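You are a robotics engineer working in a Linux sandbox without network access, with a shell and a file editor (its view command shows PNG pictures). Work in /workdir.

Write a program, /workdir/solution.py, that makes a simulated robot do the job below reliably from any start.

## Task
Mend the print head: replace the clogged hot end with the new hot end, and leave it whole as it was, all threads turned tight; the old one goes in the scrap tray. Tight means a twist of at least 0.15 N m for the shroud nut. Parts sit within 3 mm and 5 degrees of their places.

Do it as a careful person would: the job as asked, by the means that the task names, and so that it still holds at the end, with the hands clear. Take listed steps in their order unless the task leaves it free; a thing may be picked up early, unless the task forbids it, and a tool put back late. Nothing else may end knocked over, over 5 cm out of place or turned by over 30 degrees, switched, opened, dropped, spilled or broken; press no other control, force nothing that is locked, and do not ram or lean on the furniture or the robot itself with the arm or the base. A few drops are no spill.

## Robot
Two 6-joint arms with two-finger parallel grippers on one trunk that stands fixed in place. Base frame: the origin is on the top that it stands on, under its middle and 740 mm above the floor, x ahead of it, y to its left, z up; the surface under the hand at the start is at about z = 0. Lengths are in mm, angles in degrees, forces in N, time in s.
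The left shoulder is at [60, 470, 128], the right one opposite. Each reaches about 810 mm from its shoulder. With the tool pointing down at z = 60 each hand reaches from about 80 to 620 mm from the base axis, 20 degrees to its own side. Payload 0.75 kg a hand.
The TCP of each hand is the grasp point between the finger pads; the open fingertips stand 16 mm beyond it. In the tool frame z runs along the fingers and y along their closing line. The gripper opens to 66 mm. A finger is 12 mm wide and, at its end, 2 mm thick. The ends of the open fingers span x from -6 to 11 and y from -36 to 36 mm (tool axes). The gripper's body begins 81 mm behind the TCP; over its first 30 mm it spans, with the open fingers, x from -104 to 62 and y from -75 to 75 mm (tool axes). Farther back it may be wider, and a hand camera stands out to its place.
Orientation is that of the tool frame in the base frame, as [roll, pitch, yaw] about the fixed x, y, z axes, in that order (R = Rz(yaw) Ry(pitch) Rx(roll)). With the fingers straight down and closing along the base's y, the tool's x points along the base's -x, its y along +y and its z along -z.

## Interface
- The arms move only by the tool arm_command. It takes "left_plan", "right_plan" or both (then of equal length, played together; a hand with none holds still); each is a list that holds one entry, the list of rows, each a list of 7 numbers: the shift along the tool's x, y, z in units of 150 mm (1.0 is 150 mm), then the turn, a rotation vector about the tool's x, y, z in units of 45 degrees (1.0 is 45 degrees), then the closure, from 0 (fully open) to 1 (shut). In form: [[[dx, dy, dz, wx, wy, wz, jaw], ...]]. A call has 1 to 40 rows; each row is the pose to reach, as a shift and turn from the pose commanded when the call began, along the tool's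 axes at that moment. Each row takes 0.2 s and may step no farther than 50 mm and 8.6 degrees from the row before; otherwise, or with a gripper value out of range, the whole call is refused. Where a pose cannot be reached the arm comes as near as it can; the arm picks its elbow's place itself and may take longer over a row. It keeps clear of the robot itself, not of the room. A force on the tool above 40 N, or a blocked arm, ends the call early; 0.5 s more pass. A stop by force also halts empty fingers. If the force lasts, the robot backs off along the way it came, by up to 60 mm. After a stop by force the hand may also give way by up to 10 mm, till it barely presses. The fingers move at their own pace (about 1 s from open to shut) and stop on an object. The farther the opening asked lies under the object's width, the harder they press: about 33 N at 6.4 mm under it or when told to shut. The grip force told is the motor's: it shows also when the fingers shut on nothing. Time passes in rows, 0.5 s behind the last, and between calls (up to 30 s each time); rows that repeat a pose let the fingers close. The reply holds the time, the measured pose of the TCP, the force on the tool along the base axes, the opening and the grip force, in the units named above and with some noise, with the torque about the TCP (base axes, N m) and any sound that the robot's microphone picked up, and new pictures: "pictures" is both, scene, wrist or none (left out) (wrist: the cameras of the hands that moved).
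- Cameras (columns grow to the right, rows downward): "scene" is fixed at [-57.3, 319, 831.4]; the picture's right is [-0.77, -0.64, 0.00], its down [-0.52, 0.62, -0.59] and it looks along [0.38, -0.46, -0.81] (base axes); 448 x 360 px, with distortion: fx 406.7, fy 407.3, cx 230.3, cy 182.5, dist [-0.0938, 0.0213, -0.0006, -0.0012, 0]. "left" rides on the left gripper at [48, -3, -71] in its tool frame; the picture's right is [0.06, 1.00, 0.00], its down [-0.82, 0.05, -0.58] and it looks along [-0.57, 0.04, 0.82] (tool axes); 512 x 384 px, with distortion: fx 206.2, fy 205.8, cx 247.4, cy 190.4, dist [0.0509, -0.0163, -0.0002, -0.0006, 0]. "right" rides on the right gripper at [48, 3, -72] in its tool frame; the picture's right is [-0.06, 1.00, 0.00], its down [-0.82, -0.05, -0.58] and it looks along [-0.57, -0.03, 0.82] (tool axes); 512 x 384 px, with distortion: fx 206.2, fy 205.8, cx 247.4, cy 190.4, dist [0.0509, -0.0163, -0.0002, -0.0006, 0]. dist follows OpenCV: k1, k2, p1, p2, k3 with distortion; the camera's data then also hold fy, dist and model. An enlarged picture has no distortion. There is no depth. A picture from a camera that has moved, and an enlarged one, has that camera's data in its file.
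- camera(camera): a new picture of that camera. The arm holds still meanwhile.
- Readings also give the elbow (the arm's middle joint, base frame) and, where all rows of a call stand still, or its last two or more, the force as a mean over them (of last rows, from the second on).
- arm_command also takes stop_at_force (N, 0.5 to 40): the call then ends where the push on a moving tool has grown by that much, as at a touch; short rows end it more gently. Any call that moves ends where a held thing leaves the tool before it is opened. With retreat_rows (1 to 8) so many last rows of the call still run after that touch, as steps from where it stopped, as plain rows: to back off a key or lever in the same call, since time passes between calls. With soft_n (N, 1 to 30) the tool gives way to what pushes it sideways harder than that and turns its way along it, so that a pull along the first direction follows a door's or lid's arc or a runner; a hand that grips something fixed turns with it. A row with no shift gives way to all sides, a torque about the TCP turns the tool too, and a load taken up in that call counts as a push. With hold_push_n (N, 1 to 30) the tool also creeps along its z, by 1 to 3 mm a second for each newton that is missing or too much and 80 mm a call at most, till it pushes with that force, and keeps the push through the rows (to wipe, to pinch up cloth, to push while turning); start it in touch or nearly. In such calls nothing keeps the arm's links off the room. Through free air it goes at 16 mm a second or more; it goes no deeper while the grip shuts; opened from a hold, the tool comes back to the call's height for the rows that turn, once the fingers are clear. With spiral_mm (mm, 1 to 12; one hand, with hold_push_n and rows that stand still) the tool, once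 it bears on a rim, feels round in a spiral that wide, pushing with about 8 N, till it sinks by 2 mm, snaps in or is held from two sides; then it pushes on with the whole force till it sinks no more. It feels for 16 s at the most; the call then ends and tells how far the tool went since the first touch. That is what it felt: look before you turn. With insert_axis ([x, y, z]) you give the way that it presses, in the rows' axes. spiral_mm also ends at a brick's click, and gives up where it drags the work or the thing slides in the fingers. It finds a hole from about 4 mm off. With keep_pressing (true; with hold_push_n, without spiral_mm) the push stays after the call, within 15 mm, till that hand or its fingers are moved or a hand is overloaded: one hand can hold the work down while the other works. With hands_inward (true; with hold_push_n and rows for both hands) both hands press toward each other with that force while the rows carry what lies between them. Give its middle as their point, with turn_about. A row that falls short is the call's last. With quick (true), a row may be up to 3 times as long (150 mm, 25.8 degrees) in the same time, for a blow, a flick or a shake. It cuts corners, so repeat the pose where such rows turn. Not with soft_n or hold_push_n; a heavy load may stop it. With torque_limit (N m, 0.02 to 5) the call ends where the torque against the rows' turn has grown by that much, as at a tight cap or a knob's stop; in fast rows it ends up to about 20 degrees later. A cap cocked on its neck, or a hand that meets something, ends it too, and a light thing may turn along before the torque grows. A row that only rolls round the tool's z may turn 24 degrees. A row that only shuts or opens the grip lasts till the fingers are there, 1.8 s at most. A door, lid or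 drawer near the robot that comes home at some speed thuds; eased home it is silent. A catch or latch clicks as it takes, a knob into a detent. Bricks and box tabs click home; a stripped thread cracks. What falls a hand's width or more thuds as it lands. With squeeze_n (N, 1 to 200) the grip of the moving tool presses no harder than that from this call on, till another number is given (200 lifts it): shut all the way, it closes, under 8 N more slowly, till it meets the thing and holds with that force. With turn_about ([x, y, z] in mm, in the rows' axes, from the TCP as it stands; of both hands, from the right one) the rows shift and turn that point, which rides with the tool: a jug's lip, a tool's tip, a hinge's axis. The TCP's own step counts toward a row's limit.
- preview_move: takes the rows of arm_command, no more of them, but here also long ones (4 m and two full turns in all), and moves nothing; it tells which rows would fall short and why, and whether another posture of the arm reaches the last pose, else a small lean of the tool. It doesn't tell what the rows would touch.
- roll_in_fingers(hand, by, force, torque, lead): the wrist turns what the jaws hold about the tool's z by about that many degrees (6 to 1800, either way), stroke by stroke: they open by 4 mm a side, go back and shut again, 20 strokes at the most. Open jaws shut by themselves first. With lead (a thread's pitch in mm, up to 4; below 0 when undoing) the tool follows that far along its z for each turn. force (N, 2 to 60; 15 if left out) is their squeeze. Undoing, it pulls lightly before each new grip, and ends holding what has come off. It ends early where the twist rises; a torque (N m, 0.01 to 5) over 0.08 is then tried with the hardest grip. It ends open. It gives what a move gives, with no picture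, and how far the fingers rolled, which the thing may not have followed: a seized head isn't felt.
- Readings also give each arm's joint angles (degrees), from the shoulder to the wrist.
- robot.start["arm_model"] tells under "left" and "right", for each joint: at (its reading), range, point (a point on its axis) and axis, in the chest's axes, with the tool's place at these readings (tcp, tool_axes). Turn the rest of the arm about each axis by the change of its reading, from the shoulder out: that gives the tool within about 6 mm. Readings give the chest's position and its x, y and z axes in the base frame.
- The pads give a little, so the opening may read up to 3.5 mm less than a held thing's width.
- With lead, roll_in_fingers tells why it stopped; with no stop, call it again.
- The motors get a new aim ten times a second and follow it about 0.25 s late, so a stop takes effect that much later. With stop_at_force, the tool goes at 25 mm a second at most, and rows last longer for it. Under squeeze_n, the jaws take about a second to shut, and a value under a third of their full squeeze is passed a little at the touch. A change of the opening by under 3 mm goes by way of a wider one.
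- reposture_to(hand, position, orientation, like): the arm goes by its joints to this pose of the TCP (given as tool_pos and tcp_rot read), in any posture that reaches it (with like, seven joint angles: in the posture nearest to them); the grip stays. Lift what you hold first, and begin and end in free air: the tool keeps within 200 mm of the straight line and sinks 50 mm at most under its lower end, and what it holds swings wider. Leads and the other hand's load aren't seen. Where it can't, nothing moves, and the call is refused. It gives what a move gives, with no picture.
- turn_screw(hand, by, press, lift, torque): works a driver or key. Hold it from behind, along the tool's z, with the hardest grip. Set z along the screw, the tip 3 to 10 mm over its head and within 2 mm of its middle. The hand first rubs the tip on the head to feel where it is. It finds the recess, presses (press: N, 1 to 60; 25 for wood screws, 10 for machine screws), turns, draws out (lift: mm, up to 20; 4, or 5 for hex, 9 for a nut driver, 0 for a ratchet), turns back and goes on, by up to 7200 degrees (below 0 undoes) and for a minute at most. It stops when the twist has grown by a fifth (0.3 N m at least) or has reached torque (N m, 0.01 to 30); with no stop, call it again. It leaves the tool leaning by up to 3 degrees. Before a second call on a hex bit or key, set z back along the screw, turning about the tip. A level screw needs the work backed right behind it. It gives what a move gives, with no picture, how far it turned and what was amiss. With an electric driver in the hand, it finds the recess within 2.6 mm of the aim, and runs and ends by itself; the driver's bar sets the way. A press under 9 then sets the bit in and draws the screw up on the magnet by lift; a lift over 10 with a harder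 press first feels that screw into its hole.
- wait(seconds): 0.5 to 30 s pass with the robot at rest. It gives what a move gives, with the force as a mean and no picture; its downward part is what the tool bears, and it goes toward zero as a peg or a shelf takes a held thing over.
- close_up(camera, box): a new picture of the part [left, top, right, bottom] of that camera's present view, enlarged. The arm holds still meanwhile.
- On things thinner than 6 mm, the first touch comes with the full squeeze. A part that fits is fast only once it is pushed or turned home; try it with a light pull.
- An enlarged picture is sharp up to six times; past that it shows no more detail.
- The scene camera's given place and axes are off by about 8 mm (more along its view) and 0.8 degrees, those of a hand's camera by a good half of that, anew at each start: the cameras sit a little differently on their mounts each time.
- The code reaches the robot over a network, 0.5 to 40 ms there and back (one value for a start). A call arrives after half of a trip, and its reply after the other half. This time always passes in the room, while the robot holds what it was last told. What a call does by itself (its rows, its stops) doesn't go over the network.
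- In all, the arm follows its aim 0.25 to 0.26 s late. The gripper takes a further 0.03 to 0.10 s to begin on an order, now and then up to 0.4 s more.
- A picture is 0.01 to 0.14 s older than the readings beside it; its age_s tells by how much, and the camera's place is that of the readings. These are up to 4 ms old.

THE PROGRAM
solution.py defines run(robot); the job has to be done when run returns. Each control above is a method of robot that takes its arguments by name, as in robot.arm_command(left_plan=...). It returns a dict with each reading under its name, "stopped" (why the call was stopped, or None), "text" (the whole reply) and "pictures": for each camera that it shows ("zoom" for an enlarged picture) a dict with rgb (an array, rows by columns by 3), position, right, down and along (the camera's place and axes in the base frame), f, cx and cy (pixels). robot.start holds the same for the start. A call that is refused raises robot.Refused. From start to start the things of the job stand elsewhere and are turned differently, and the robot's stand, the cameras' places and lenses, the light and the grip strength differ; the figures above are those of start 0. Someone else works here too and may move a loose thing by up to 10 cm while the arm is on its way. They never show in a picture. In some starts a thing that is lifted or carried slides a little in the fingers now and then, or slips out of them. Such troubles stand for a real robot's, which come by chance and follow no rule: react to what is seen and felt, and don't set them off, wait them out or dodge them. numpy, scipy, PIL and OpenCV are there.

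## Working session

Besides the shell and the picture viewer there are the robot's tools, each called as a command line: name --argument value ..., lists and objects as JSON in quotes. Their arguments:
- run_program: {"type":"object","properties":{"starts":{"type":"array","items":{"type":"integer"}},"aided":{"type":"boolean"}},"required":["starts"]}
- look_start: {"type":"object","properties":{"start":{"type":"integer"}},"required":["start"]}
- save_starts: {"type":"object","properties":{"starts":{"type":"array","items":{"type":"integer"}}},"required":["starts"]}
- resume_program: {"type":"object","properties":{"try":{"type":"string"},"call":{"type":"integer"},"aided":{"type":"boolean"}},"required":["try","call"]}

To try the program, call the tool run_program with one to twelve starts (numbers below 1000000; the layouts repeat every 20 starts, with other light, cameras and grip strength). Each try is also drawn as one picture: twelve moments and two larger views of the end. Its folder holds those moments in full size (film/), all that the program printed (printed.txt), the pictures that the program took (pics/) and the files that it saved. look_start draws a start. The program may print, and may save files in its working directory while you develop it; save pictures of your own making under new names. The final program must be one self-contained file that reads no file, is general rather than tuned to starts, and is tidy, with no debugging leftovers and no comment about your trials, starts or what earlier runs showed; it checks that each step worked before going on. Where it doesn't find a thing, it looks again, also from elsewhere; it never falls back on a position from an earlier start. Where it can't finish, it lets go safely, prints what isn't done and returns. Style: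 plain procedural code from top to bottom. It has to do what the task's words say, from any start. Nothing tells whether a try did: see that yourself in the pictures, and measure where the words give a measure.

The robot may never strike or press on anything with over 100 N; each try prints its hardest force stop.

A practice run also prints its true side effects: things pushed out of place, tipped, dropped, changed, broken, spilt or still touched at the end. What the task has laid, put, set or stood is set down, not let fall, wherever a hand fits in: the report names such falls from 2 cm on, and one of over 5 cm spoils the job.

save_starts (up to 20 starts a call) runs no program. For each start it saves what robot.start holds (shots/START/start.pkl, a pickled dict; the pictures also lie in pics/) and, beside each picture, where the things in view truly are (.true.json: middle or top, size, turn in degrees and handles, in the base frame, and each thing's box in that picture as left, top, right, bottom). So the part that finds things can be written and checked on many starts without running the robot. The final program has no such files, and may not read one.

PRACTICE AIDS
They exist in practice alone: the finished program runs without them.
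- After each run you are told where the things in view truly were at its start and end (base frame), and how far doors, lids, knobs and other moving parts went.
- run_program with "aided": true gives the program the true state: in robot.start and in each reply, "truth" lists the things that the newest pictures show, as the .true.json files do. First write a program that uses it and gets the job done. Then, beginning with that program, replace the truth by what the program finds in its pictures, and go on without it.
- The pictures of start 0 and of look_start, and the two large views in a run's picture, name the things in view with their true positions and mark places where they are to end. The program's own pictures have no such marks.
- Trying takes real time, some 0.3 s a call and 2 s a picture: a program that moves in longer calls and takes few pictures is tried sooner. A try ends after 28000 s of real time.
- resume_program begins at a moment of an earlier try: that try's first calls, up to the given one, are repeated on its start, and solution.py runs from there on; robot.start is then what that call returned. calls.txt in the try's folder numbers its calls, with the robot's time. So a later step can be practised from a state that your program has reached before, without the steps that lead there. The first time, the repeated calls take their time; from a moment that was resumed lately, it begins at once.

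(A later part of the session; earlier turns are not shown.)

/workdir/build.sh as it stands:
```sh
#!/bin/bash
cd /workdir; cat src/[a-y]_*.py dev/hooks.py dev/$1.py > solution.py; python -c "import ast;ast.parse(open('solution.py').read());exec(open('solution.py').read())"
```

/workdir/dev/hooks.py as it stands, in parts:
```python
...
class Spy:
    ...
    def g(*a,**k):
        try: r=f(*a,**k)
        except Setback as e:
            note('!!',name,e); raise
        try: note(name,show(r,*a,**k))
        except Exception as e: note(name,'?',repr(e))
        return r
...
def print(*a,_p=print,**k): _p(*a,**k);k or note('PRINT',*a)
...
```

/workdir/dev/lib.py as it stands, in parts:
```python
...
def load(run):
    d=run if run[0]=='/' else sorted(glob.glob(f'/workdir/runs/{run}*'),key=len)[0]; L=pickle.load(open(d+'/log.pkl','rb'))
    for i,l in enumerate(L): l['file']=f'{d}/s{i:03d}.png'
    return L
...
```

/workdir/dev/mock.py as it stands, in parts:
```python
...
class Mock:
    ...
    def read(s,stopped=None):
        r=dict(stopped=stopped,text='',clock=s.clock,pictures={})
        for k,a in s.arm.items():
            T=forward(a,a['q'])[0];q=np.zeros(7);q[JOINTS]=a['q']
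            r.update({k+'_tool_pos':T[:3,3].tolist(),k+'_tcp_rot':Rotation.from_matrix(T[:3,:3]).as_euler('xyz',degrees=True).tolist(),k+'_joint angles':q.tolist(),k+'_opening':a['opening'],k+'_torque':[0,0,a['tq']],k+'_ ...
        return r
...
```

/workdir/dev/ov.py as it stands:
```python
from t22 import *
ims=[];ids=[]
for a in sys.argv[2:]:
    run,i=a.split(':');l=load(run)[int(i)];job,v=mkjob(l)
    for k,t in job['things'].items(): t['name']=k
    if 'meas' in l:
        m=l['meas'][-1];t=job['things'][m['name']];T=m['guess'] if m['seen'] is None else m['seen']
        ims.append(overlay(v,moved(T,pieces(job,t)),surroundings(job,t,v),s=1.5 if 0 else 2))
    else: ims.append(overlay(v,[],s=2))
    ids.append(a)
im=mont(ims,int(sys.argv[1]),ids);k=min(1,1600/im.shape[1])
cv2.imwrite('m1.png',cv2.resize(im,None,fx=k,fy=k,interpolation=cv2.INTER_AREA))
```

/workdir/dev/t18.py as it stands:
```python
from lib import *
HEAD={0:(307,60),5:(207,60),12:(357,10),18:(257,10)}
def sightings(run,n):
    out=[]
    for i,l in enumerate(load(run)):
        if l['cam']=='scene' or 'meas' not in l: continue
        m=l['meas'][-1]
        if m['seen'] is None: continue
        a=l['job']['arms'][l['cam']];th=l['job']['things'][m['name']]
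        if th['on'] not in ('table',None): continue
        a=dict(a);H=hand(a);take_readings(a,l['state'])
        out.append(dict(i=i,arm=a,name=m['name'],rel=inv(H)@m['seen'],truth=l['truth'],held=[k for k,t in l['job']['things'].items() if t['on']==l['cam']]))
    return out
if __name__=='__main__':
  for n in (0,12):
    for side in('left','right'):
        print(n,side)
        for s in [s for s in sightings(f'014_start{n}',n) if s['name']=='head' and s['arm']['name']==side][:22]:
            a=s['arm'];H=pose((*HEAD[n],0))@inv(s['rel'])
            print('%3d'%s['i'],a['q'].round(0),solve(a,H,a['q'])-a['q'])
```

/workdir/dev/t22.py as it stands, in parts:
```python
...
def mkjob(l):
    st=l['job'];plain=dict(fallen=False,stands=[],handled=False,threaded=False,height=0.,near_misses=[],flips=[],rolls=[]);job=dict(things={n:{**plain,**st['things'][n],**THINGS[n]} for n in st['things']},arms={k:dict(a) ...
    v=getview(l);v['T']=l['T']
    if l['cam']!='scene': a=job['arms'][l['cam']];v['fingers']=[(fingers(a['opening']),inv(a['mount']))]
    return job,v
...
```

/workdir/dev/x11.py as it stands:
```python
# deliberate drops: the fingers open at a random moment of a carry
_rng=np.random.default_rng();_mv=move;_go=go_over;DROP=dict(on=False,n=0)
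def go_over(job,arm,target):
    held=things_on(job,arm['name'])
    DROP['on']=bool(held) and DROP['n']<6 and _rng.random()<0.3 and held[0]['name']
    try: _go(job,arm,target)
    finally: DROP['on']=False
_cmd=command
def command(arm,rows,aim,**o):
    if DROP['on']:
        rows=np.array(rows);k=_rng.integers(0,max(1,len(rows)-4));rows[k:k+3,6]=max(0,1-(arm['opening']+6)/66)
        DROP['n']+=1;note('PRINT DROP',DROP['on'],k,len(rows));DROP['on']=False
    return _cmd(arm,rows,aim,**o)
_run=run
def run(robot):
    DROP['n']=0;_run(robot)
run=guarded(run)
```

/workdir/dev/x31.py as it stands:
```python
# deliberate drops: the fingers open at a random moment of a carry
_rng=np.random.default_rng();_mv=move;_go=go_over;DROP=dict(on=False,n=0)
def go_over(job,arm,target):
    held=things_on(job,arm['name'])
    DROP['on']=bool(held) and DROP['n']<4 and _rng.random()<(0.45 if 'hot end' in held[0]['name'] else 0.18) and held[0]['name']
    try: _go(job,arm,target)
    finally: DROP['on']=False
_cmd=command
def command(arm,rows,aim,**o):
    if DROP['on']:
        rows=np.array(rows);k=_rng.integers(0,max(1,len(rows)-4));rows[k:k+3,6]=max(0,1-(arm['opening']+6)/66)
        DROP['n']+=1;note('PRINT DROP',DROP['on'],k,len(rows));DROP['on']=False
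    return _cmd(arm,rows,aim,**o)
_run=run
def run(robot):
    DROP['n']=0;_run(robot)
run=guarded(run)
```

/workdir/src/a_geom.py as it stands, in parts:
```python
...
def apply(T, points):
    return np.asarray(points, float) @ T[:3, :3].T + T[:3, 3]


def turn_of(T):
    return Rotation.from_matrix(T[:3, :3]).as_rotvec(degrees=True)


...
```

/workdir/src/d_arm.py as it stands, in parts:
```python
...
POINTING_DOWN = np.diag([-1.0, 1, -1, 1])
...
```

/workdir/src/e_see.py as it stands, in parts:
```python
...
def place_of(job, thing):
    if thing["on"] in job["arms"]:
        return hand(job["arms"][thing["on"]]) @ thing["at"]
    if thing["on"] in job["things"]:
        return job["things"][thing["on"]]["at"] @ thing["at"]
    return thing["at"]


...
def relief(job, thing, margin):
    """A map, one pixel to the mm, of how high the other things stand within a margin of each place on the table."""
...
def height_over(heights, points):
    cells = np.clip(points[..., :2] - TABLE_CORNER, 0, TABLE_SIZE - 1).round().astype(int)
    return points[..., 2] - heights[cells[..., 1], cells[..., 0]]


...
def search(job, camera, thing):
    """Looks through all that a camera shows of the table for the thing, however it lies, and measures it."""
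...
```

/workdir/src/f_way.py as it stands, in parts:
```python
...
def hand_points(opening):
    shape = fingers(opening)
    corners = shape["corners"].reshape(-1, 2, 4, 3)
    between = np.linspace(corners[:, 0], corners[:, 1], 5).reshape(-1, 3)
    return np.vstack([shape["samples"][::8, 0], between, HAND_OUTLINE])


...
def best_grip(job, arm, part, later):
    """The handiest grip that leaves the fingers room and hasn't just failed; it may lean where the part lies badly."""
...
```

run_program --starts '[207,212,213,214,215,216,217,218,219,220,221,222]' --aided false

```text
start 207: the program ran to its end; ended at 948 s after 512 calls; force stops 0; side effects: none; picture: runs/039_start207/film.png
truly, at the start (base frame, mm): new hot end middle [184.0, -41.0, 11.0], turned 132.0 degrees; neck clamp middle [357.0, 60.0, 43.0], turned -90.0 degrees; cooling fan middle [329.0, 60.0, 46.0], turned -90.0 degrees; fan shroud middle [332.0, 60.0, 46.0], turned -90.0 degrees; shroud nut middle [357.0, 89.0, 62.0], turned -90.0 degrees; shroud nut middle [357.0, 31.0, 62.0], turned -90.0 degrees; clogged hot end middle [325.0, 60.0, 29.0], turned -90.0 degrees; scrap top [262.0, -231.0, 4.0], turned -78.0 degrees; scrap tray middle [262.0, -231.0, 12.0], turned -78.0 degrees; leaflet middle [580.0, 44.0, 133.0], turned -95.0 degrees
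truly, at the end (base frame, mm): new hot end middle [325.0, 60.0, 29.0], turned -90.0 degrees; neck clamp middle [357.0, 60.0, 43.0], turned -90.0 degrees; cooling fan middle [329.0, 60.0, 46.0], turned -90.0 degrees; fan shroud middle [332.0, 59.0, 46.0], turned -90.0 degrees; shroud nut middle [357.0, 89.0, 62.0], turned -43.0 degrees; shroud nut middle [357.0, 31.0, 62.0], turned 132.0 degrees; clogged hot end middle [259.0, -230.0, 15.0], turned -78.0 degrees; scrap top [262.0, -231.0, 4.0], turned -78.0 degrees; scrap tray middle [262.0, -231.0, 12.0], turned -78.0 degrees
The print head is mended.

start 212: the program ran to its end; ended at 1055 s after 558 calls; force stops 0; side effects: none; picture: runs/039_start212/film.png
truly, at the start (base frame, mm): new hot end middle [289.0, -123.0, 11.0], turned 87.0 degrees; neck clamp middle [357.0, 10.0, 43.0], turned -90.0 degrees; cooling fan middle [329.0, 10.0, 46.0], turned -90.0 degrees; fan shroud middle [332.0, 10.0, 46.0], turned -90.0 degrees; shroud nut middle [357.0, 39.0, 62.0], turned -90.0 degrees; shroud nut middle [357.0, -19.0, 62.0], turned -90.0 degrees; clogged hot end middle [325.0, 10.0, 29.0], turned -90.0 degrees; scrap top [352.0, -297.0, 4.0], turned -91.0 degrees; scrap tray middle [352.0, -297.0, 12.0], turned -91.0 degrees; leaflet middle [576.0, 39.0, 133.0], turned -101.0 degrees
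truly, at the end (base frame, mm): new hot end middle [325.0, 10.0, 29.0], turned -90.0 degrees; neck clamp middle [357.0, 10.0, 43.0], turned -90.0 degrees; cooling fan middle [329.0, 10.0, 46.0], turned -90.0 degrees; fan shroud middle [333.0, 10.0, 46.0], turned -90.0 degrees; shroud nut middle [357.0, 39.0, 62.0], turned 126.0 degrees; shroud nut middle [357.0, -19.0, 62.0], turned -123.0 degrees; clogged hot end middle [347.0, -296.0, 15.0], turned -92.0 degrees; scrap top [353.0, -297.0, 4.0], turned -91.0 degrees; scrap tray middle [353.0, -297.0, 12.0], turned -91.0 degrees
The print head is mended.

start 213: the program ran to its end; ended at 988 s after 530 calls; force stops 0; side effects: none; picture: runs/039_start213/film.png
truly, at the start (base frame, mm): new hot end middle [332.0, -68.0, 11.0], turned -119.0 degrees; neck clamp middle [257.0, 60.0, 43.0], turned -90.0 degrees; cooling fan middle [229.0, 60.0, 46.0], turned -90.0 degrees; fan shroud middle [232.0, 60.0, 46.0], turned -90.0 degrees; shroud nut middle [257.0, 89.0, 62.0], turned -90.0 degrees; shroud nut middle [257.0, 31.0, 62.0], turned -90.0 degrees; clogged hot end middle [225.0, 60.0, 29.0], turned -90.0 degrees; scrap top [307.0, -206.0, 4.0], turned -79.0 degrees; leaflet middle [512.0, 46.0, 133.0], turned -91.0 degrees; scrap tray middle [307.0, -206.0, 12.0], turned -79.0 degrees
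truly, at the end (base frame, mm): new hot end middle [225.0, 60.0, 29.0], turned -90.0 degrees; neck clamp middle [257.0, 60.0, 43.0], turned -90.0 degrees; cooling fan middle [229.0, 60.0, 46.0], turned -90.0 degrees; fan shroud middle [233.0, 60.0, 46.0], turned -90.0 degrees; shroud nut middle [257.0, 89.0, 62.0], turned -32.0 degrees; shroud nut middle [257.0, 31.0, 62.0], turned 113.0 degrees; clogged hot end middle [302.0, -206.0, 15.0], turned -79.0 degrees; scrap top [308.0, -205.0, 4.0], turned -79.0 degrees; scrap tray middle [308.0, -205.0, 12.0], turned -79.0 degrees
The print head is mended.

start 214: the program ran to its end; ended at 1106 s after 561 calls; force stops 0; side effects: none; picture: runs/039_start214/film.png
truly, at the start (base frame, mm): new hot end middle [318.0, -69.0, 11.0], turned 37.0 degrees; neck clamp middle [307.0, 60.0, 43.0], turned -90.0 degrees; cooling fan middle [279.0, 60.0, 46.0], turned -90.0 degrees; fan shroud middle [282.0, 60.0, 46.0], turned -90.0 degrees; shroud nut middle [307.0, 89.0, 62.0], turned -90.0 degrees; shroud nut middle [307.0, 31.0, 62.0], turned -90.0 degrees; clogged hot end middle [275.0, 60.0, 29.0], turned -90.0 degrees; scrap top [182.0, -85.0, 4.0], turned -173.0 degrees; scrap tray middle [182.0, -85.0, 12.0], turned -173.0 degrees; leaflet middle [566.0, 61.0, 133.0], turned -93.0 degrees
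truly, at the end (base frame, mm): new hot end middle [275.0, 60.0, 29.0], turned -90.0 degrees; neck clamp middle [307.0, 60.0, 43.0], turned -90.0 degrees; cooling fan middle [279.0, 60.0, 46.0], turned -90.0 degrees; fan shroud middle [282.0, 59.0, 46.0], turned -90.0 degrees; shroud nut middle [307.0, 89.0, 62.0], turned -47.0 degrees; shroud nut middle [307.0, 31.0, 62.0], turned 170.0 degrees; clogged hot end middle [182.0, -89.0, 15.0], turned 7.0 degrees; scrap top [182.0, -85.0, 4.0], turned -173.0 degrees; scrap tray middle [182.0, -85.0, 12.0], turned -173.0 degrees
Setback: stopped in row 10 (left hand): the held thing left the tool; the commanded pose is now the measured one.
The print head is mended.

start 215: the program ran to its end; ended at 907 s after 509 calls; force stops 0; side effects: none; picture: runs/039_start215/film.png
truly, at the start (base frame, mm): new hot end middle [351.0, 27.0, 11.0], turned 25.0 degrees; neck clamp middle [257.0, 60.0, 43.0], turned -90.0 degrees; cooling fan middle [229.0, 60.0, 46.0], turned -90.0 degrees; fan shroud middle [232.0, 60.0, 46.0], turned -90.0 degrees; shroud nut middle [257.0, 89.0, 62.0], turned -90.0 degrees; shroud nut middle [257.0, 31.0, 62.0], turned -90.0 degrees; clogged hot end middle [225.0, 60.0, 29.0], turned -90.0 degrees; scrap top [189.0, -295.0, 4.0], turned -79.0 degrees; leaflet middle [529.0, 84.0, 133.0], turned -89.0 degrees; scrap tray middle [189.0, -295.0, 12.0], turned -79.0 degrees
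truly, at the end (base frame, mm): new hot end middle [225.0, 60.0, 29.0], turned -90.0 degrees; cooling fan middle [229.0, 60.0, 46.0], turned -90.0 degrees; fan shroud middle [233.0, 60.0, 46.0], turned -90.0 degrees; shroud nut middle [257.0, 89.0, 62.0], turned 85.0 degrees; shroud nut middle [257.0, 31.0, 62.0], turned 126.0 degrees; clogged hot end middle [185.0, -296.0, 15.0], turned -80.0 degrees; scrap top [190.0, -294.0, 4.0], turned -79.0 degrees; scrap tray middle [190.0, -294.0, 12.0], turned -79.0 degrees; leaflet middle [529.0, 84.0, 133.0], turned -89.0 degrees
The print head is mended.

start 216: the program ran to its end; ended at 1037 s after 569 calls; force stops 0; side effects: none; picture: runs/039_start216/film.png
truly, at the start (base frame, mm): new hot end middle [304.0, -132.0, 11.0], turned -121.0 degrees; neck clamp middle [357.0, 60.0, 43.0], turned -90.0 degrees; cooling fan middle [329.0, 60.0, 46.0], turned -90.0 degrees; fan shroud middle [332.0, 60.0, 46.0], turned -90.0 degrees; shroud nut middle [357.0, 89.0, 62.0], turned -90.0 degrees; shroud nut middle [357.0, 31.0, 62.0], turned -90.0 degrees; clogged hot end middle [325.0, 60.0, 29.0], turned -90.0 degrees; scrap top [301.0, -278.0, 4.0], turned -56.0 degrees; scrap tray middle [301.0, -278.0, 12.0], turned -56.0 degrees; leaflet middle [609.0, -33.0, 133.0], turned -89.0 degrees
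truly, at the end (base frame, mm): new hot end middle [325.0, 60.0, 29.0], turned -90.0 degrees; neck clamp middle [357.0, 60.0, 43.0], turned -90.0 degrees; cooling fan middle [329.0, 60.0, 46.0], turned -90.0 degrees; fan shroud middle [333.0, 60.0, 46.0], turned -90.0 degrees; shroud nut middle [357.0, 89.0, 62.0], turned 14.0 degrees; shroud nut middle [357.0, 31.0, 62.0], turned 131.0 degrees; clogged hot end middle [306.0, -274.0, 15.0], turned 124.0 degrees; scrap top [301.0, -278.0, 4.0], turned -56.0 degrees; scrap tray middle [301.0, -278.0, 12.0], turned -56.0 degrees
The print head is mended.

start 217: the program ran to its end; ended at 961 s after 521 calls; force stops 0; side effects: none; picture: runs/039_start217/film.png
truly, at the start (base frame, mm): new hot end middle [433.0, 62.0, 11.0], turned 157.0 degrees; neck clamp middle [357.0, 60.0, 43.0], turned -90.0 degrees; cooling fan middle [329.0, 60.0, 46.0], turned -90.0 degrees; fan shroud middle [332.0, 60.0, 46.0], turned -90.0 degrees; shroud nut middle [357.0, 89.0, 62.0], turned -90.0 degrees; shroud nut middle [357.0, 31.0, 62.0], turned -90.0 degrees; clogged hot end middle [325.0, 60.0, 29.0], turned -90.0 degrees; scrap top [155.0, -101.0, 4.0], turned -142.0 degrees; leaflet middle [577.0, 139.0, 133.0], turned -89.0 degrees; scrap tray middle [155.0, -101.0, 12.0], turned -142.0 degrees
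truly, at the end (base frame, mm): new hot end middle [325.0, 60.0, 29.0], turned -90.0 degrees; neck clamp middle [357.0, 60.0, 43.0], turned -90.0 degrees; cooling fan middle [329.0, 60.0, 46.0], turned -90.0 degrees; fan shroud middle [333.0, 59.0, 46.0], turned -90.0 degrees; shroud nut middle [357.0, 89.0, 62.0], turned -35.0 degrees; shroud nut middle [357.0, 31.0, 62.0], turned 92.0 degrees; clogged hot end middle [153.0, -96.0, 15.0], turned -141.0 degrees; scrap top [155.0, -100.0, 4.0], turned -142.0 degrees; scrap tray middle [155.0, -100.0, 12.0], turned -142.0 degrees; leaflet middle [577.0, 139.0, 133.0], turned -89.0 degrees
The print head is mended.

start 218: the program ran to its end; ended at 954 s after 514 calls; force stops 0; side effects: none; picture: runs/039_start218/film.png
truly, at the start (base frame, mm): new hot end middle [48.0, -104.0, 11.0], turned 173.0 degrees; neck clamp middle [257.0, 10.0, 43.0], turned -90.0 degrees; cooling fan middle [229.0, 10.0, 46.0], turned -90.0 degrees; fan shroud middle [232.0, 10.0, 46.0], turned -90.0 degrees; shroud nut middle [257.0, 39.0, 62.0], turned -90.0 degrees; shroud nut middle [257.0, -19.0, 62.0], turned -90.0 degrees; clogged hot end middle [225.0, 10.0, 29.0], turned -90.0 degrees; scrap top [310.0, -160.0, 4.0], turned -33.0 degrees; scrap tray middle [310.0, -160.0, 12.0], turned -33.0 degrees; leaflet middle [547.0, 0.0, 133.0], turned -90.0 degrees
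truly, at the end (base frame, mm): new hot end middle [225.0, 10.0, 29.0], turned -90.0 degrees; neck clamp middle [257.0, 10.0, 43.0], turned -90.0 degrees; cooling fan middle [229.0, 10.0, 46.0], turned -90.0 degrees; fan shroud middle [232.0, 10.0, 46.0], turned -90.0 degrees; shroud nut middle [257.0, 39.0, 62.0], turned 164.0 degrees; shroud nut middle [257.0, -19.0, 62.0], turned 40.0 degrees; clogged hot end middle [312.0, -156.0, 15.0], turned 147.0 degrees; scrap top [311.0, -159.0, 4.0], turned -33.0 degrees; scrap tray middle [311.0, -159.0, 12.0], turned -33.0 degrees
The print head is mended.

start 219: the program ran to its end; ended at 947 s after 510 calls; force stops 0; side effects: none; picture: runs/039_start219/film.png
truly, at the start (base frame, mm): new hot end middle [125.0, -89.0, 11.0], turned -45.0 degrees; neck clamp middle [307.0, 60.0, 43.0], turned -90.0 degrees; cooling fan middle [279.0, 60.0, 46.0], turned -90.0 degrees; fan shroud middle [282.0, 60.0, 46.0], turned -90.0 degrees; shroud nut middle [307.0, 89.0, 62.0], turned -90.0 degrees; shroud nut middle [307.0, 31.0, 62.0], turned -90.0 degrees; clogged hot end middle [275.0, 60.0, 29.0], turned -90.0 degrees; scrap top [329.0, -262.0, 4.0], turned -85.0 degrees; leaflet middle [524.0, 185.0, 133.0], turned -92.0 degrees; scrap tray middle [329.0, -262.0, 12.0], turned -85.0 degrees
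truly, at the end (base frame, mm): new hot end middle [275.0, 60.0, 29.0], turned -90.0 degrees; neck clamp middle [307.0, 60.0, 43.0], turned -90.0 degrees; cooling fan middle [279.0, 60.0, 46.0], turned -90.0 degrees; fan shroud middle [282.0, 59.0, 46.0], turned -90.0 degrees; shroud nut middle [307.0, 89.0, 62.0], turned -49.0 degrees; shroud nut middle [307.0, 31.0, 62.0], turned 158.0 degrees; clogged hot end middle [325.0, -261.0, 15.0], turned -85.0 degrees; scrap top [329.0, -262.0, 4.0], turned -85.0 degrees; scrap tray middle [329.0, -262.0, 12.0], turned -85.0 degrees; leaflet middle [524.0, 185.0, 133.0], turned -92.0 degrees
The print head is mended.

start 220: the program ran to its end; ended at 1058 s after 566 calls; force stops 0; side effects: none; picture: runs/039_start220/film.png
truly, at the start (base frame, mm): new hot end middle [399.0, -24.0, 11.0], turned 178.0 degrees; neck clamp middle [307.0, 60.0, 43.0], turned -90.0 degrees; cooling fan middle [279.0, 60.0, 46.0], turned -90.0 degrees; fan shroud middle [282.0, 60.0, 46.0], turned -90.0 degrees; shroud nut middle [307.0, 89.0, 62.0], turned -90.0 degrees; shroud nut middle [307.0, 31.0, 62.0], turned -90.0 degrees; clogged hot end middle [275.0, 60.0, 29.0], turned -90.0 degrees; scrap top [252.0, -220.0, 4.0], turned -117.0 degrees; scrap tray middle [252.0, -220.0, 12.0], turned -117.0 degrees; leaflet middle [566.0, 5.0, 133.0], turned -94.0 degrees
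truly, at the end (base frame, mm): new hot end middle [275.0, 60.0, 29.0], turned -90.0 degrees; neck clamp middle [307.0, 60.0, 43.0], turned -90.0 degrees; cooling fan middle [279.0, 60.0, 46.0], turned -90.0 degrees; fan shroud middle [283.0, 60.0, 46.0], turned -90.0 degrees; shroud nut middle [307.0, 89.0, 62.0], turned -43.0 degrees; shroud nut middle [307.0, 31.0, 62.0], turned 163.0 degrees; clogged hot end middle [249.0, -218.0, 15.0], turned -117.0 degrees; scrap top [252.0, -220.0, 4.0], turned -117.0 degrees; scrap tray middle [252.0, -220.0, 12.0], turned -117.0 degrees
Setback: the clogged hot end lies elsewhere now.
The print head is mended.

start 221: the program ran to its end; ended at 957 s after 513 calls; force stops 0; side effects: none; picture: runs/039_start221/film.png
truly, at the start (base frame, mm): new hot end middle [262.0, -40.0, 11.0], turned -129.0 degrees; neck clamp middle [307.0, 60.0, 43.0], turned -90.0 degrees; cooling fan middle [279.0, 60.0, 46.0], turned -90.0 degrees; fan shroud middle [282.0, 60.0, 46.0], turned -90.0 degrees; shroud nut middle [307.0, 89.0, 62.0], turned -90.0 degrees; shroud nut middle [307.0, 31.0, 62.0], turned -90.0 degrees; clogged hot end middle [275.0, 60.0, 29.0], turned -90.0 degrees; scrap top [183.0, -189.0, 4.0], turned 40.0 degrees; leaflet middle [532.0, 133.0, 133.0], turned -84.0 degrees; scrap tray middle [183.0, -189.0, 12.0], turned 40.0 degrees
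truly, at the end (base frame, mm): new hot end middle [275.0, 60.0, 29.0], turned -90.0 degrees; cooling fan middle [279.0, 60.0, 46.0], turned -90.0 degrees; fan shroud middle [282.0, 60.0, 46.0], turned -90.0 degrees; shroud nut middle [307.0, 89.0, 62.0], turned -67.0 degrees; shroud nut middle [307.0, 31.0, 62.0], turned 118.0 degrees; clogged hot end middle [181.0, -185.0, 15.0], turned -140.0 degrees; scrap top [183.0, -189.0, 4.0], turned 40.0 degrees; scrap tray middle [183.0, -189.0, 12.0], turned 40.0 degrees; leaflet middle [532.0, 133.0, 133.0], turned -84.0 degrees
Setback: the left nut lies elsewhere now.
The print head is mended.

start 222: the program ran to its end; ended at 972 s after 544 calls; force stops 0; side effects: none; picture: runs/039_start222/film.png
truly, at the start (base frame, mm): new hot end middle [384.0, -121.0, 11.0], turned 152.0 degrees; neck clamp middle [307.0, 60.0, 43.0], turned -90.0 degrees; cooling fan middle [279.0, 60.0, 46.0], turned -90.0 degrees; fan shroud middle [282.0, 60.0, 46.0], turned -90.0 degrees; shroud nut middle [307.0, 89.0, 62.0], turned -90.0 degrees; shroud nut middle [307.0, 31.0, 62.0], turned -90.0 degrees; clogged hot end middle [275.0, 60.0, 29.0], turned -90.0 degrees; scrap top [205.0, -148.0, 4.0], turned -115.0 degrees; leaflet middle [537.0, 81.0, 133.0], turned -91.0 degrees; scrap tray middle [205.0, -148.0, 12.0], turned -115.0 degrees
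truly, at the end (base frame, mm): new hot end middle [275.0, 60.0, 29.0], turned -90.0 degrees; neck clamp middle [307.0, 60.0, 43.0], turned -90.0 degrees; cooling fan middle [279.0, 60.0, 46.0], turned -90.0 degrees; fan shroud middle [283.0, 60.0, 46.0], turned -90.0 degrees; shroud nut middle [307.0, 89.0, 62.0], turned -6.0 degrees; shroud nut middle [307.0, 31.0, 62.0], turned 94.0 degrees; clogged hot end middle [202.0, -147.0, 15.0], turned -115.0 degrees; scrap top [205.0, -148.0, 4.0], turned -115.0 degrees; scrap tray middle [205.0, -148.0, 12.0], turned -115.0 degrees; leaflet middle [537.0, 81.0, 133.0], turned -91.0 degrees
The print head is mended.
```

```bash
cd /workdir; cat src/[a-y]_*.py > old/solution_039.py; rm -rf old/src_039; cp -r src old/src_039; sed -e "s/DROP\['n'\]<6/DROP['n']<4/" -e "s/_rng.random()<0.3/_rng.random()<(0.45 if 'hot end' in held[0]['name'] else 0.18)/" dev/x11.py > dev/x31.py; grep -n "_rng.random" dev/x31.py; ./build.sh x31
```

```text
5:    DROP['on']=bool(held) and DROP['n']<4 and _rng.random()<(0.45 if 'hot end' in held[0]['name'] else 0.18) and held[0]['name']
```

run_program --starts '[43,57,61,66,72]' --aided true

```text
start 43: the program ran to its end; ended at 1016 s after 462 calls; force stops 0; side effects: none; picture: runs/040_start43/film.png
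truly, at the start (base frame, mm): new hot end middle [354.0, 105.0, 11.0], turned -20.0 degrees; neck clamp middle [257.0, 60.0, 43.0], turned -90.0 degrees; cooling fan middle [229.0, 60.0, 46.0], turned -90.0 degrees; fan shroud middle [232.0, 60.0, 46.0], turned -90.0 degrees; shroud nut middle [257.0, 89.0, 62.0], turned -90.0 degrees; shroud nut middle [257.0, 31.0, 62.0], turned -90.0 degrees; clogged hot end middle [225.0, 60.0, 29.0], turned -90.0 degrees; scrap top [263.0, -162.0, 4.0], turned 163.0 degrees; scrap tray middle [263.0, -162.0, 12.0], turned 163.0 degrees; leaflet middle [516.0, -8.0, 133.0], turned -89.0 degrees
truly, at the end (base frame, mm): new hot end middle [354.0, 105.0, 11.0], turned -20.0 degrees; neck clamp middle [119.0, 238.0, 8.0], turned -90.0 degrees; cooling fan middle [105.0, 149.0, 5.0], turned -90.0 degrees; fan shroud middle [222.0, 268.0, 9.0], turned -90.0 degrees; shroud nut middle [165.0, 179.0, 7.0], turned 111.0 degrees; shroud nut middle [224.0, 178.0, 7.0], turned 154.0 degrees; clogged hot end middle [221.0, -136.0, 11.0], turned -166.0 degrees; scrap top [149.0, -24.0, 14.0], turned -88.0 degrees; scrap tray middle [149.0, -26.0, 22.0], turned -88.0 degrees
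Setback: the fan has slipped.
Setback: the clogged hot end has slipped.
Setback: the clogged hot end has slipped.
Setback: the clogged hot end has slipped.
Setback: the tray isn't where it was.
Setback: the tray isn't where it was.
Setback: the tray is nowhere to be seen.
Setback: the tray is nowhere to be seen.
Setback: the tray is nowhere to be seen.
Setback: something lies under the clogged hot end.
Not done: put the clogged hot end in the tray; fit the new hot end; fit the clamp; fit the fan; fit the shroud; tighten the left nut; tighten the right nut; check the tray.

start 57: the program ran to its end; ended at 1056 s after 561 calls; force stops 0; side effects: none; picture: runs/040_start57/film.png
truly, at the start (base frame, mm): new hot end middle [433.0, 62.0, 11.0], turned 157.0 degrees; neck clamp middle [357.0, 60.0, 43.0], turned -90.0 degrees; cooling fan middle [329.0, 60.0, 46.0], turned -90.0 degrees; fan shroud middle [332.0, 60.0, 46.0], turned -90.0 degrees; shroud nut middle [357.0, 89.0, 62.0], turned -90.0 degrees; shroud nut middle [357.0, 31.0, 62.0], turned -90.0 degrees; clogged hot end middle [325.0, 60.0, 29.0], turned -90.0 degrees; scrap top [155.0, -101.0, 4.0], turned -142.0 degrees; scrap tray middle [155.0, -101.0, 12.0], turned -142.0 degrees; leaflet middle [577.0, 139.0, 133.0], turned -89.0 degrees
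truly, at the end (base frame, mm): new hot end middle [325.0, 60.0, 29.0], turned -90.0 degrees; neck clamp middle [357.0, 60.0, 43.0], turned -90.0 degrees; cooling fan middle [329.0, 60.0, 46.0], turned -90.0 degrees; fan shroud middle [333.0, 60.0, 46.0], turned -90.0 degrees; shroud nut middle [357.0, 89.0, 62.0], turned -36.0 degrees; shroud nut middle [357.0, 31.0, 62.0], turned 120.0 degrees; clogged hot end middle [150.0, -100.0, 15.0], turned -140.0 degrees; scrap top [153.0, -103.0, 4.0], turned -140.0 degrees; scrap tray middle [153.0, -103.0, 12.0], turned -140.0 degrees; leaflet middle [577.0, 139.0, 133.0], turned -89.0 degrees
Setback: the clogged hot end has slipped.
The print head is mended.

start 61: the program ran to its end; ended at 1309 s after 677 calls; force stops 0; side effects: none; picture: runs/040_start61/film.png
truly, at the start (base frame, mm): new hot end middle [262.0, -40.0, 11.0], turned -129.0 degrees; neck clamp middle [307.0, 60.0, 43.0], turned -90.0 degrees; cooling fan middle [279.0, 60.0, 46.0], turned -90.0 degrees; fan shroud middle [282.0, 60.0, 46.0], turned -90.0 degrees; shroud nut middle [307.0, 89.0, 62.0], turned -90.0 degrees; shroud nut middle [307.0, 31.0, 62.0], turned -90.0 degrees; clogged hot end middle [275.0, 60.0, 29.0], turned -90.0 degrees; scrap top [183.0, -189.0, 4.0], turned 40.0 degrees; scrap tray middle [183.0, -189.0, 12.0], turned 40.0 degrees; leaflet middle [532.0, 133.0, 133.0], turned -84.0 degrees
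truly, at the end (base frame, mm): new hot end middle [275.0, 60.0, 29.0], turned -90.0 degrees; neck clamp middle [307.0, 60.0, 43.0], turned -90.0 degrees; cooling fan middle [279.0, 60.0, 46.0], turned -180.0 degrees; fan shroud middle [283.0, 60.0, 46.0], turned -90.0 degrees; shroud nut middle [307.0, 89.0, 62.0], turned -40.0 degrees; shroud nut middle [307.0, 31.0, 62.0], turned 164.0 degrees; clogged hot end middle [182.0, -184.0, 15.0], turned 40.0 degrees; scrap top [185.0, -189.0, 4.0], turned 40.0 degrees; scrap tray middle [185.0, -189.0, 12.0], turned 40.0 degrees; leaflet middle [532.0, 133.0, 133.0], turned -84.0 degrees
Setback: the fan has slipped.
Setback: the fingers missed the fan.
Setback: the clogged hot end has slipped.
Setback: the clogged hot end has slipped.
Setback: the new hot end doesn't go in.
Setback: the fan has slipped.
The print head is mended.

start 66: the program ran to its end; ended at 1065 s after 569 calls; force stops 0; side effects: none; picture: runs/040_start66/film.png
truly, at the start (base frame, mm): new hot end middle [329.0, -60.0, 11.0], turned -54.0 degrees; neck clamp middle [257.0, 60.0, 43.0], turned -90.0 degrees; cooling fan middle [229.0, 60.0, 46.0], turned -90.0 degrees; fan shroud middle [232.0, 60.0, 46.0], turned -90.0 degrees; shroud nut middle [257.0, 89.0, 62.0], turned -90.0 degrees; shroud nut middle [257.0, 31.0, 62.0], turned -90.0 degrees; clogged hot end middle [225.0, 60.0, 29.0], turned -90.0 degrees; scrap top [278.0, -233.0, 4.0], turned 153.0 degrees; leaflet middle [511.0, 24.0, 133.0], turned -89.0 degrees; scrap tray middle [278.0, -233.0, 12.0], turned 153.0 degrees
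truly, at the end (base frame, mm): new hot end middle [225.0, 60.0, 29.0], turned -90.0 degrees; neck clamp middle [257.0, 60.0, 43.0], turned -90.0 degrees; cooling fan middle [229.0, 60.0, 46.0], turned -90.0 degrees; fan shroud middle [232.0, 59.0, 46.0], turned -90.0 degrees; shroud nut middle [257.0, 89.0, 62.0], turned 87.0 degrees; shroud nut middle [257.0, 31.0, 62.0], turned 168.0 degrees; clogged hot end middle [280.0, -227.0, 15.0], turned 153.0 degrees; scrap top [279.0, -232.0, 4.0], turned 153.0 degrees; scrap tray middle [279.0, -232.0, 12.0], turned 153.0 degrees
Setback: the clogged hot end has slipped.
The print head is mended.

start 72: the program ran to its end; ended at 1347 s after 661 calls; force stops 0; side effects: none; picture: runs/040_start72/film.png
truly, at the start (base frame, mm): new hot end middle [289.0, -123.0, 11.0], turned 87.0 degrees; neck clamp middle [357.0, 10.0, 43.0], turned -90.0 degrees; cooling fan middle [329.0, 10.0, 46.0], turned -90.0 degrees; fan shroud middle [332.0, 10.0, 46.0], turned -90.0 degrees; shroud nut middle [357.0, 39.0, 62.0], turned -90.0 degrees; shroud nut middle [357.0, -19.0, 62.0], turned -90.0 degrees; clogged hot end middle [325.0, 10.0, 29.0], turned -90.0 degrees; scrap top [352.0, -297.0, 4.0], turned -91.0 degrees; scrap tray middle [352.0, -297.0, 12.0], turned -91.0 degrees; leaflet middle [576.0, 39.0, 133.0], turned -101.0 degrees
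truly, at the end (base frame, mm): new hot end middle [325.0, 10.0, 29.0], turned -90.0 degrees; neck clamp middle [357.0, 10.0, 43.0], turned -90.0 degrees; cooling fan middle [329.0, 10.0, 46.0], turned -90.0 degrees; fan shroud middle [333.0, 10.0, 46.0], turned -90.0 degrees; shroud nut middle [357.0, 39.0, 62.0], turned 143.0 degrees; shroud nut middle [357.0, -19.0, 62.0], turned -110.0 degrees; clogged hot end middle [359.0, -296.0, 15.0], turned 88.0 degrees; scrap top [353.0, -297.0, 4.0], turned -92.0 degrees; scrap tray middle [353.0, -297.0, 12.0], turned -92.0 degrees
Setback: the fan has slipped.
Setback: the clogged hot end has slipped.
Setback: the clogged hot end has slipped.
Setback: the clogged hot end has slipped.
The print head is mended.
```

```bash
cd /workdir; cp old/solution_039.py solution.py; for d in runs/040_start*; do echo $d; grep "DROP" $d/notes.txt; done
```

```text
runs/040_start43
[166 348s] PRINT DROP fan 3 17
[249 510s] PRINT DROP clogged hot end 5 10
[267 570s] PRINT DROP clogged hot end 12 29
[290 633s] PRINT DROP clogged hot end 23 28
runs/040_start57
[221 439s] PRINT DROP clogged hot end 7 16
[223 443s] PRINT DROP clogged hot end 1 10
runs/040_start61
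[169 344s] PRINT DROP fan 4 19
[280 574s] PRINT DROP clogged hot end 4 18
[282 578s] PRINT DROP clogged hot end 0 10
[303 637s] PRINT DROP clogged hot end 1 10
runs/040_start66
[214 433s] PRINT DROP clogged hot end 4 26
runs/040_start72
[180 385s] PRINT DROP fan 4 16
[248 510s] PRINT DROP clogged hot end 0 10
[268 568s] PRINT DROP clogged hot end 8 13
[295 649s] PRINT DROP clogged hot end 7 27
```

```bash
cd /workdir; grep -n "PRINT\|tray(table)\|find \|SOUND\|STOP" runs/040_start43/notes.txt | sed -n 1,60p | cut -c1-170; python - <<'P'
import pickle
L=pickle.load(open('runs/040_start43/log.pkl','rb'));last=None
for i,l in enumerate(L):
    for t in l['truth'] or []:
        if t['name']=='scrap tray':
            c=(tuple(round(x) for x in t['centre']),round(t['yaw']),round(t['tilt']))
            if c!=last: print(i,l['call'],l['cam'],c)
            last=c
P
```

```text
19:[17 36s] find head table [246.2  54.4   1.6] [ 0.  -0.   2.7]
47:[38 95s] measure #23 tray(table) 1.0 o0.99 -> [-0.4  0.   0.6] [ 0.7 -0.8  0.3]
48:[38 95s] find tray table [ 258.4 -162.1   -1.5] [ -0.   0. -17.]
57:[46 107s] find new hot end table [352.3 110.1   0. ] [-0.  -0.  69.2]
200:[166 348s] PRINT DROP fan 3 17
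218:[169 353s] PRINT Setback: the fan has slipped.
250:[179 370s] find fan head [-27.9  -0.7  41.9] [ 0.   0.6 -0.4]
323:[229 449s] PRINT Setback: the clogged hot end has slipped.
341:[239 494s] find clogged hot end table [188.  -42.4  -1.6] [-0.  -0.   9.6]
353:[249 510s] measure #81 tray(table) 0.78 o0.94 -> [-0.6  0.7  0.8] [-0.1 -0.2  0.1]
354:[249 510s] PRINT DROP clogged hot end 5 10
372:[252 514s] PRINT Setback: the clogged hot end has slipped.
389:[260 555s] find clogged hot end tray [ -2.9 -18.2   4. ] [-0.8  0.5 90.3]
399:[267 570s] PRINT DROP clogged hot end 12 29
402:[270 578s] measure #89 tray(table) 0.81 o0.74 -> [-0.3  0.3 -0.3] [-0.1  0.1 -0.2]
420:[273 581s] PRINT Setback: the clogged hot end has slipped.
437:[281 617s] find clogged hot end tray [ -8.  -17.2   4.3] [ -0.9  -0.8 134.4]
447:[290 633s] PRINT DROP clogged hot end 23 28
450:[292 639s] measure #97 tray(table) 0.75 0.75 o0.53 -> NONE
451:[292 639s] PRINT Setback: the tray isn't where it was.
457:[300 651s] measure #100 tray(table) 0.98 o0.86 -> [ 0.4  0.  -0.1] [ 0.5 -0.7 -0.1]
458:[300 651s] find tray table [ 255.5 -162.7   -0.6] [ -0.    0.  -16.6]
474:[305 674s] find clogged hot end astray [ 204.9 -196.1   10.9] [ -12.3   -7.4 -108.8]
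486:[315 696s] measure #106 tray(table) 0.11 0.06 -> NONE
487:[315 696s] PRINT Setback: the tray isn't where it was.
542:[359 788s] !! find the tray is nowhere to be seen
543:[359 788s] PRINT Setback: the tray is nowhere to be seen.
597:[402 883s] !! find the tray is nowhere to be seen
598:[402 883s] PRINT Setback: the tray is nowhere to be seen.
651:[446 979s] !! find the tray is nowhere to be seen
652:[446 979s] PRINT Setback: the tray is nowhere to be seen.
660:[450 989s] PRINT Setback: something lies under the clogged hot end.
674:[462 1016s] PRINT Not done: put the clogged hot end in the tray; fit the new hot end; fit the clamp; fit the fan; fit the shroud; tighten the left nut; tighten the ri
0 2 left ((263, -162, 12), 163, 0)
97 292 right ((261, -163, 12), 164, 0)
106 315 right ((297, -184, 60), 164, 12)
107 319 right ((301, -97, 224), 91, 13)
109 322 right ((304, -313, 223), 91, 12)
111 326 right ((216, -12, 221), -89, 13)
113 329 right ((219, -229, 222), -89, 13)
115 333 scene ((260, -413, 184), 91, 13)
116 335 left ((260, -413, 183), 91, 13)
120 346 right ((247, -175, 273), 91, 13)
122 349 right ((220, -180, 272), 11, 13)
124 353 right ((298, -88, 271), -179, 12)
128 358 right ((226, -88, 271), -89, 13)
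130 363 right ((302, -95, 223), 91, 12)
132 366 right ((306, -314, 222), 90, 12)
134 370 right ((218, -13, 222), -89, 12)
136 373 right ((221, -230, 223), -89, 13)
138 377 scene ((261, -413, 182), 91, 12)
140 381 left ((260, -413, 182), 91, 12)
143 390 right ((246, -175, 273), 91, 12)
145 393 right ((220, -181, 272), 11, 12)
147 396 right ((296, -88, 270), -180, 12)
151 401 right ((224, -88, 272), -89, 12)
153 406 right ((302, -95, 221), 91, 12)
155 409 right ((304, -314, 220), 90, 12)
157 413 right ((217, -12, 221), -89, 12)
159 416 right ((218, -231, 221), -89, 12)
161 420 scene ((260, -412, 183), 91, 12)
164 427 left ((260, -413, 183), 91, 12)
166 433 right ((247, -173, 273), 91, 12)
168 436 right ((220, -181, 273), 11, 12)
170 440 right ((297, -88, 270), -180, 11)
174 445 right ((224, -88, 270), -89, 12)
176 449 right ((149, -18, 44), -90, 11)
177 454 right ((149, -26, 22), -88, 10)
```

View /workdir/runs/040_start43/film.png

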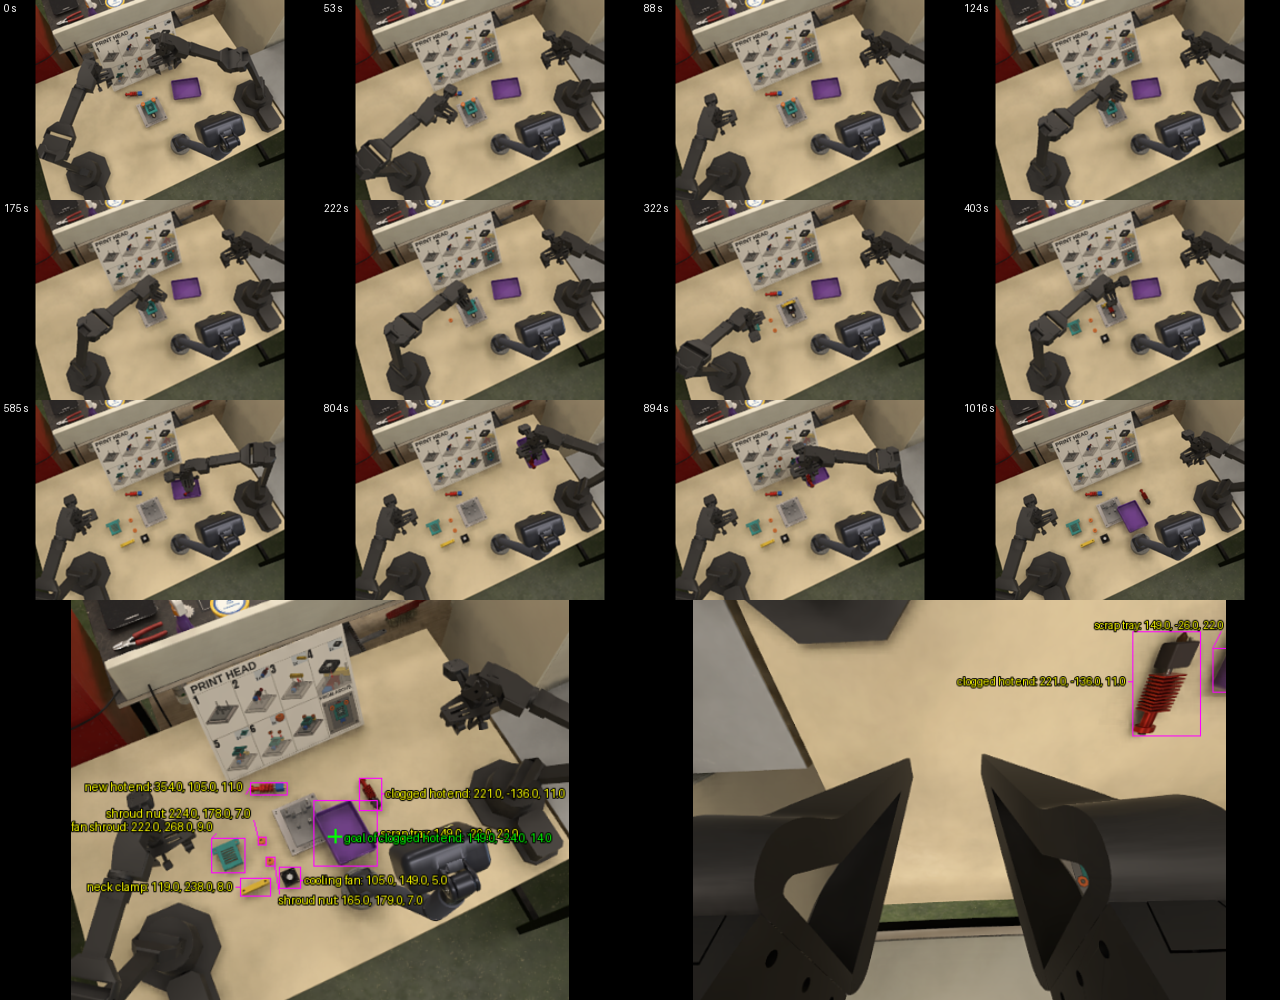

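```bash
cd /workdir; sed -n 474,486p runs/040_start43/notes.txt | cut -c1-200; grep -B1 "pick_up === .* hot end" runs/040_start{43,61,72}/notes.txt | grep -o "op [0-9.]*" | tr '\n' ' '; cd dev; python ov.py 4 040_start43:103 040_start43:104 040_start43:105 040_start43:106
```

```text
[305 674s] find clogged hot end astray [ 204.9 -196.1   10.9] [ -12.3   -7.4 -108.8]
[306 679s] move r [ 213.7 -178.4   85.8] [-6.6 10.6 70. ] err [1.5 0.6 1.3] 
[306 679s] settle err [1.6 0.7 1.3] [ 0.4 -0.5 -0.5]
[307 679s] measure #104 clogged hot end(astray) 0.75 0.75 0.74 0.75 0.82 o0.93 -> [-0.1  0.1  1.5] [90.9 -0.4  0.1]
[308 681s] move r [ 211.1 -182.3   58. ] [-8.  10.5 70.2] err [ 1.5  1.4 -0.6] 
[309 681s] measure #105 clogged hot end(astray) 0.77 0.77 0.77 0.77 0.85 o0.92 -> [ 0.2 -0.3  0. ] [90.3 -0.2  0.2]
[310 684s] move r [ 207.4 -187.2   36.2] [-8.1 10.6 70.2] err [-0.   1.5  0.9] 
[311 685s] settle err [ 0.4 -0.1  1.1] [-0.2 -0.3 -0.1]
[313 693s] move r [ 207.7 -187.1   65.7] [-8.4 11.  70. ] err [-0.   1.  -0.6] F[1.1, 2.8, -1.5] T[-0.17, 0.08, 0.01] op 23.6 ff 32.6
[313 693s] pick_up === right clogged hot end on right [ 2.6  0.2 25.5] [179.7  -0.4   0.1]
[314 696s] move r [ 238.4 -212.2   77.4] [-0.3  0.4 73.5] err [-1.8  0.5 -1.6] 
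[314 696s] settle err [-1.9  0.4 -1.6] [-0.3  0.4  0.4]
[315 696s] measure #106 tray(table) 0.11 0.06 -> NONE
op 21.0 op 21.0 op 20.9 op 21.0 op 23.6 op 21.1 op 21.1 op 21.1 op 21.2 op 21.1 op 20.9 op 20.9 op 20.9 op 20.9 op 20.9 
```

View /workdir/dev/m1.png

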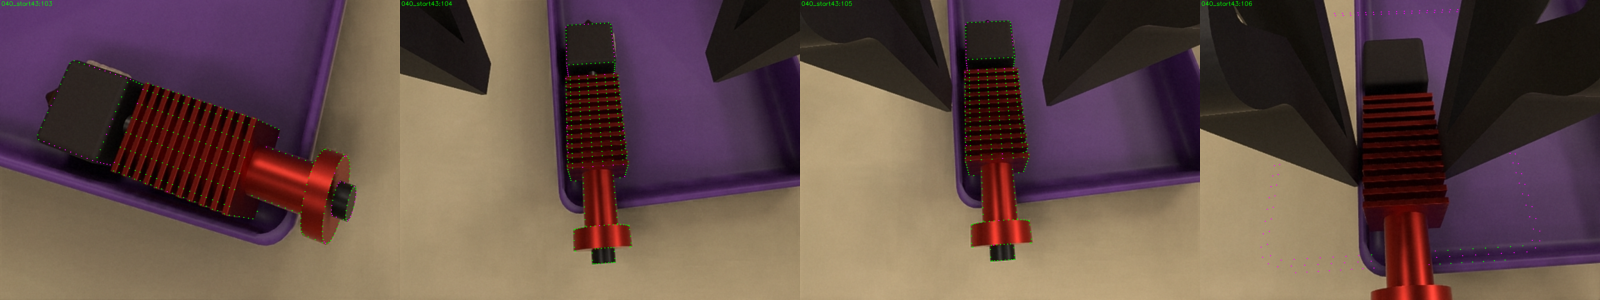

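```bash
cd /workdir; python - <<'P'
import glob,re,collections,numpy as np
R=collections.defaultdict(list)
for f in sorted(glob.glob('runs/0[234]*_start*/notes.txt')):
    L=open(f).read().split('\n')
    for i,l in enumerate(L):
        m=re.search(r'pick_up === \w+ ([a-z ]+) on',l);o=re.search(r'op ([\d.]+)',L[i-1])
        if m and o: R[m[1].replace('left ','').replace('right ','')].append((float(o[1]),f[5:-10],i))
for k,r in R.items(): r.sort();print(k,len(r),np.percentile([x[0] for x in r],[0,50,95]),r[-5:])
P
cd dev; cat > t51.py <<'P'
from t22 import *
for a in sys.argv[1:]:
    run,i,name=a.split(':');l=load(run)[int(i)];job,v=mkjob(l)
    for k,t in job['things'].items(): t['name']=k
    job['tried']=[];p=job['things'][name];arm=job['arms'][l['cam']];g=best_grip(job,arm,p,[]);T=place_of(job,p)@g;h=relief(job,p,2)
    print(a,p['on'],g[:3,3],turn_of(g@POINTING_DOWN),[height_over(h,apply(T,hand_points(o))).min().round(1) for o in(p['gap'],p['width'])])
P
python t51.py "040_start43:104:clogged hot end"
```

```text
nut 371 [20.4 20.7 21. ] [(21.1, '032_start110', 512), (21.1, '033_start115', 389), (21.1, '033_start115', 489), (21.1, '040_start61', 742), (21.1, '040_start61', 844)]
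shroud 188 [50.7 51.1 51.3] [(51.3, '040_start61', 177), (51.3, '040_start61', 711), (51.4, '032_start110', 168), (51.4, '033_start115', 173), (51.4, '033_start115', 358)]
fan 190 [38.6 38.8 39. ] [(39.2, '021_start3', 173), (39.2, '021_start3', 440), (39.2, '021_start3', 468), (39.2, '021_start3', 483), (39.4, '040_start61', 387)]
clamp 208 [12.7 12.9 14.7] [(14.7, '025_start2', 411), (14.8, '027_start1', 450), (14.8, '027_start12', 328), (14.8, '027_start12', 373), (14.8, '035_start43', 425)]
clogged hot end 169 [20.7 21.  21.2] [(21.2, '033_start118', 240), (21.2, '034_start29', 284), (21.2, '034_start29', 324), (21.2, '040_start61', 546), (23.6, '040_start43', 482)]
new hot end 201 [20.7 21.  21.2] [(21.2, '030_start3', 230), (21.2, '030_start3', 260), (21.2, '033_start118', 265), (21.2, '034_start29', 346), (21.2, '034_start29', 366)]
040_start43:104:clogged hot end astray [-2.5  0.  24. ] [  0.   0. 180.] [np.float64(-5.3), np.float64(-5.4)]
```

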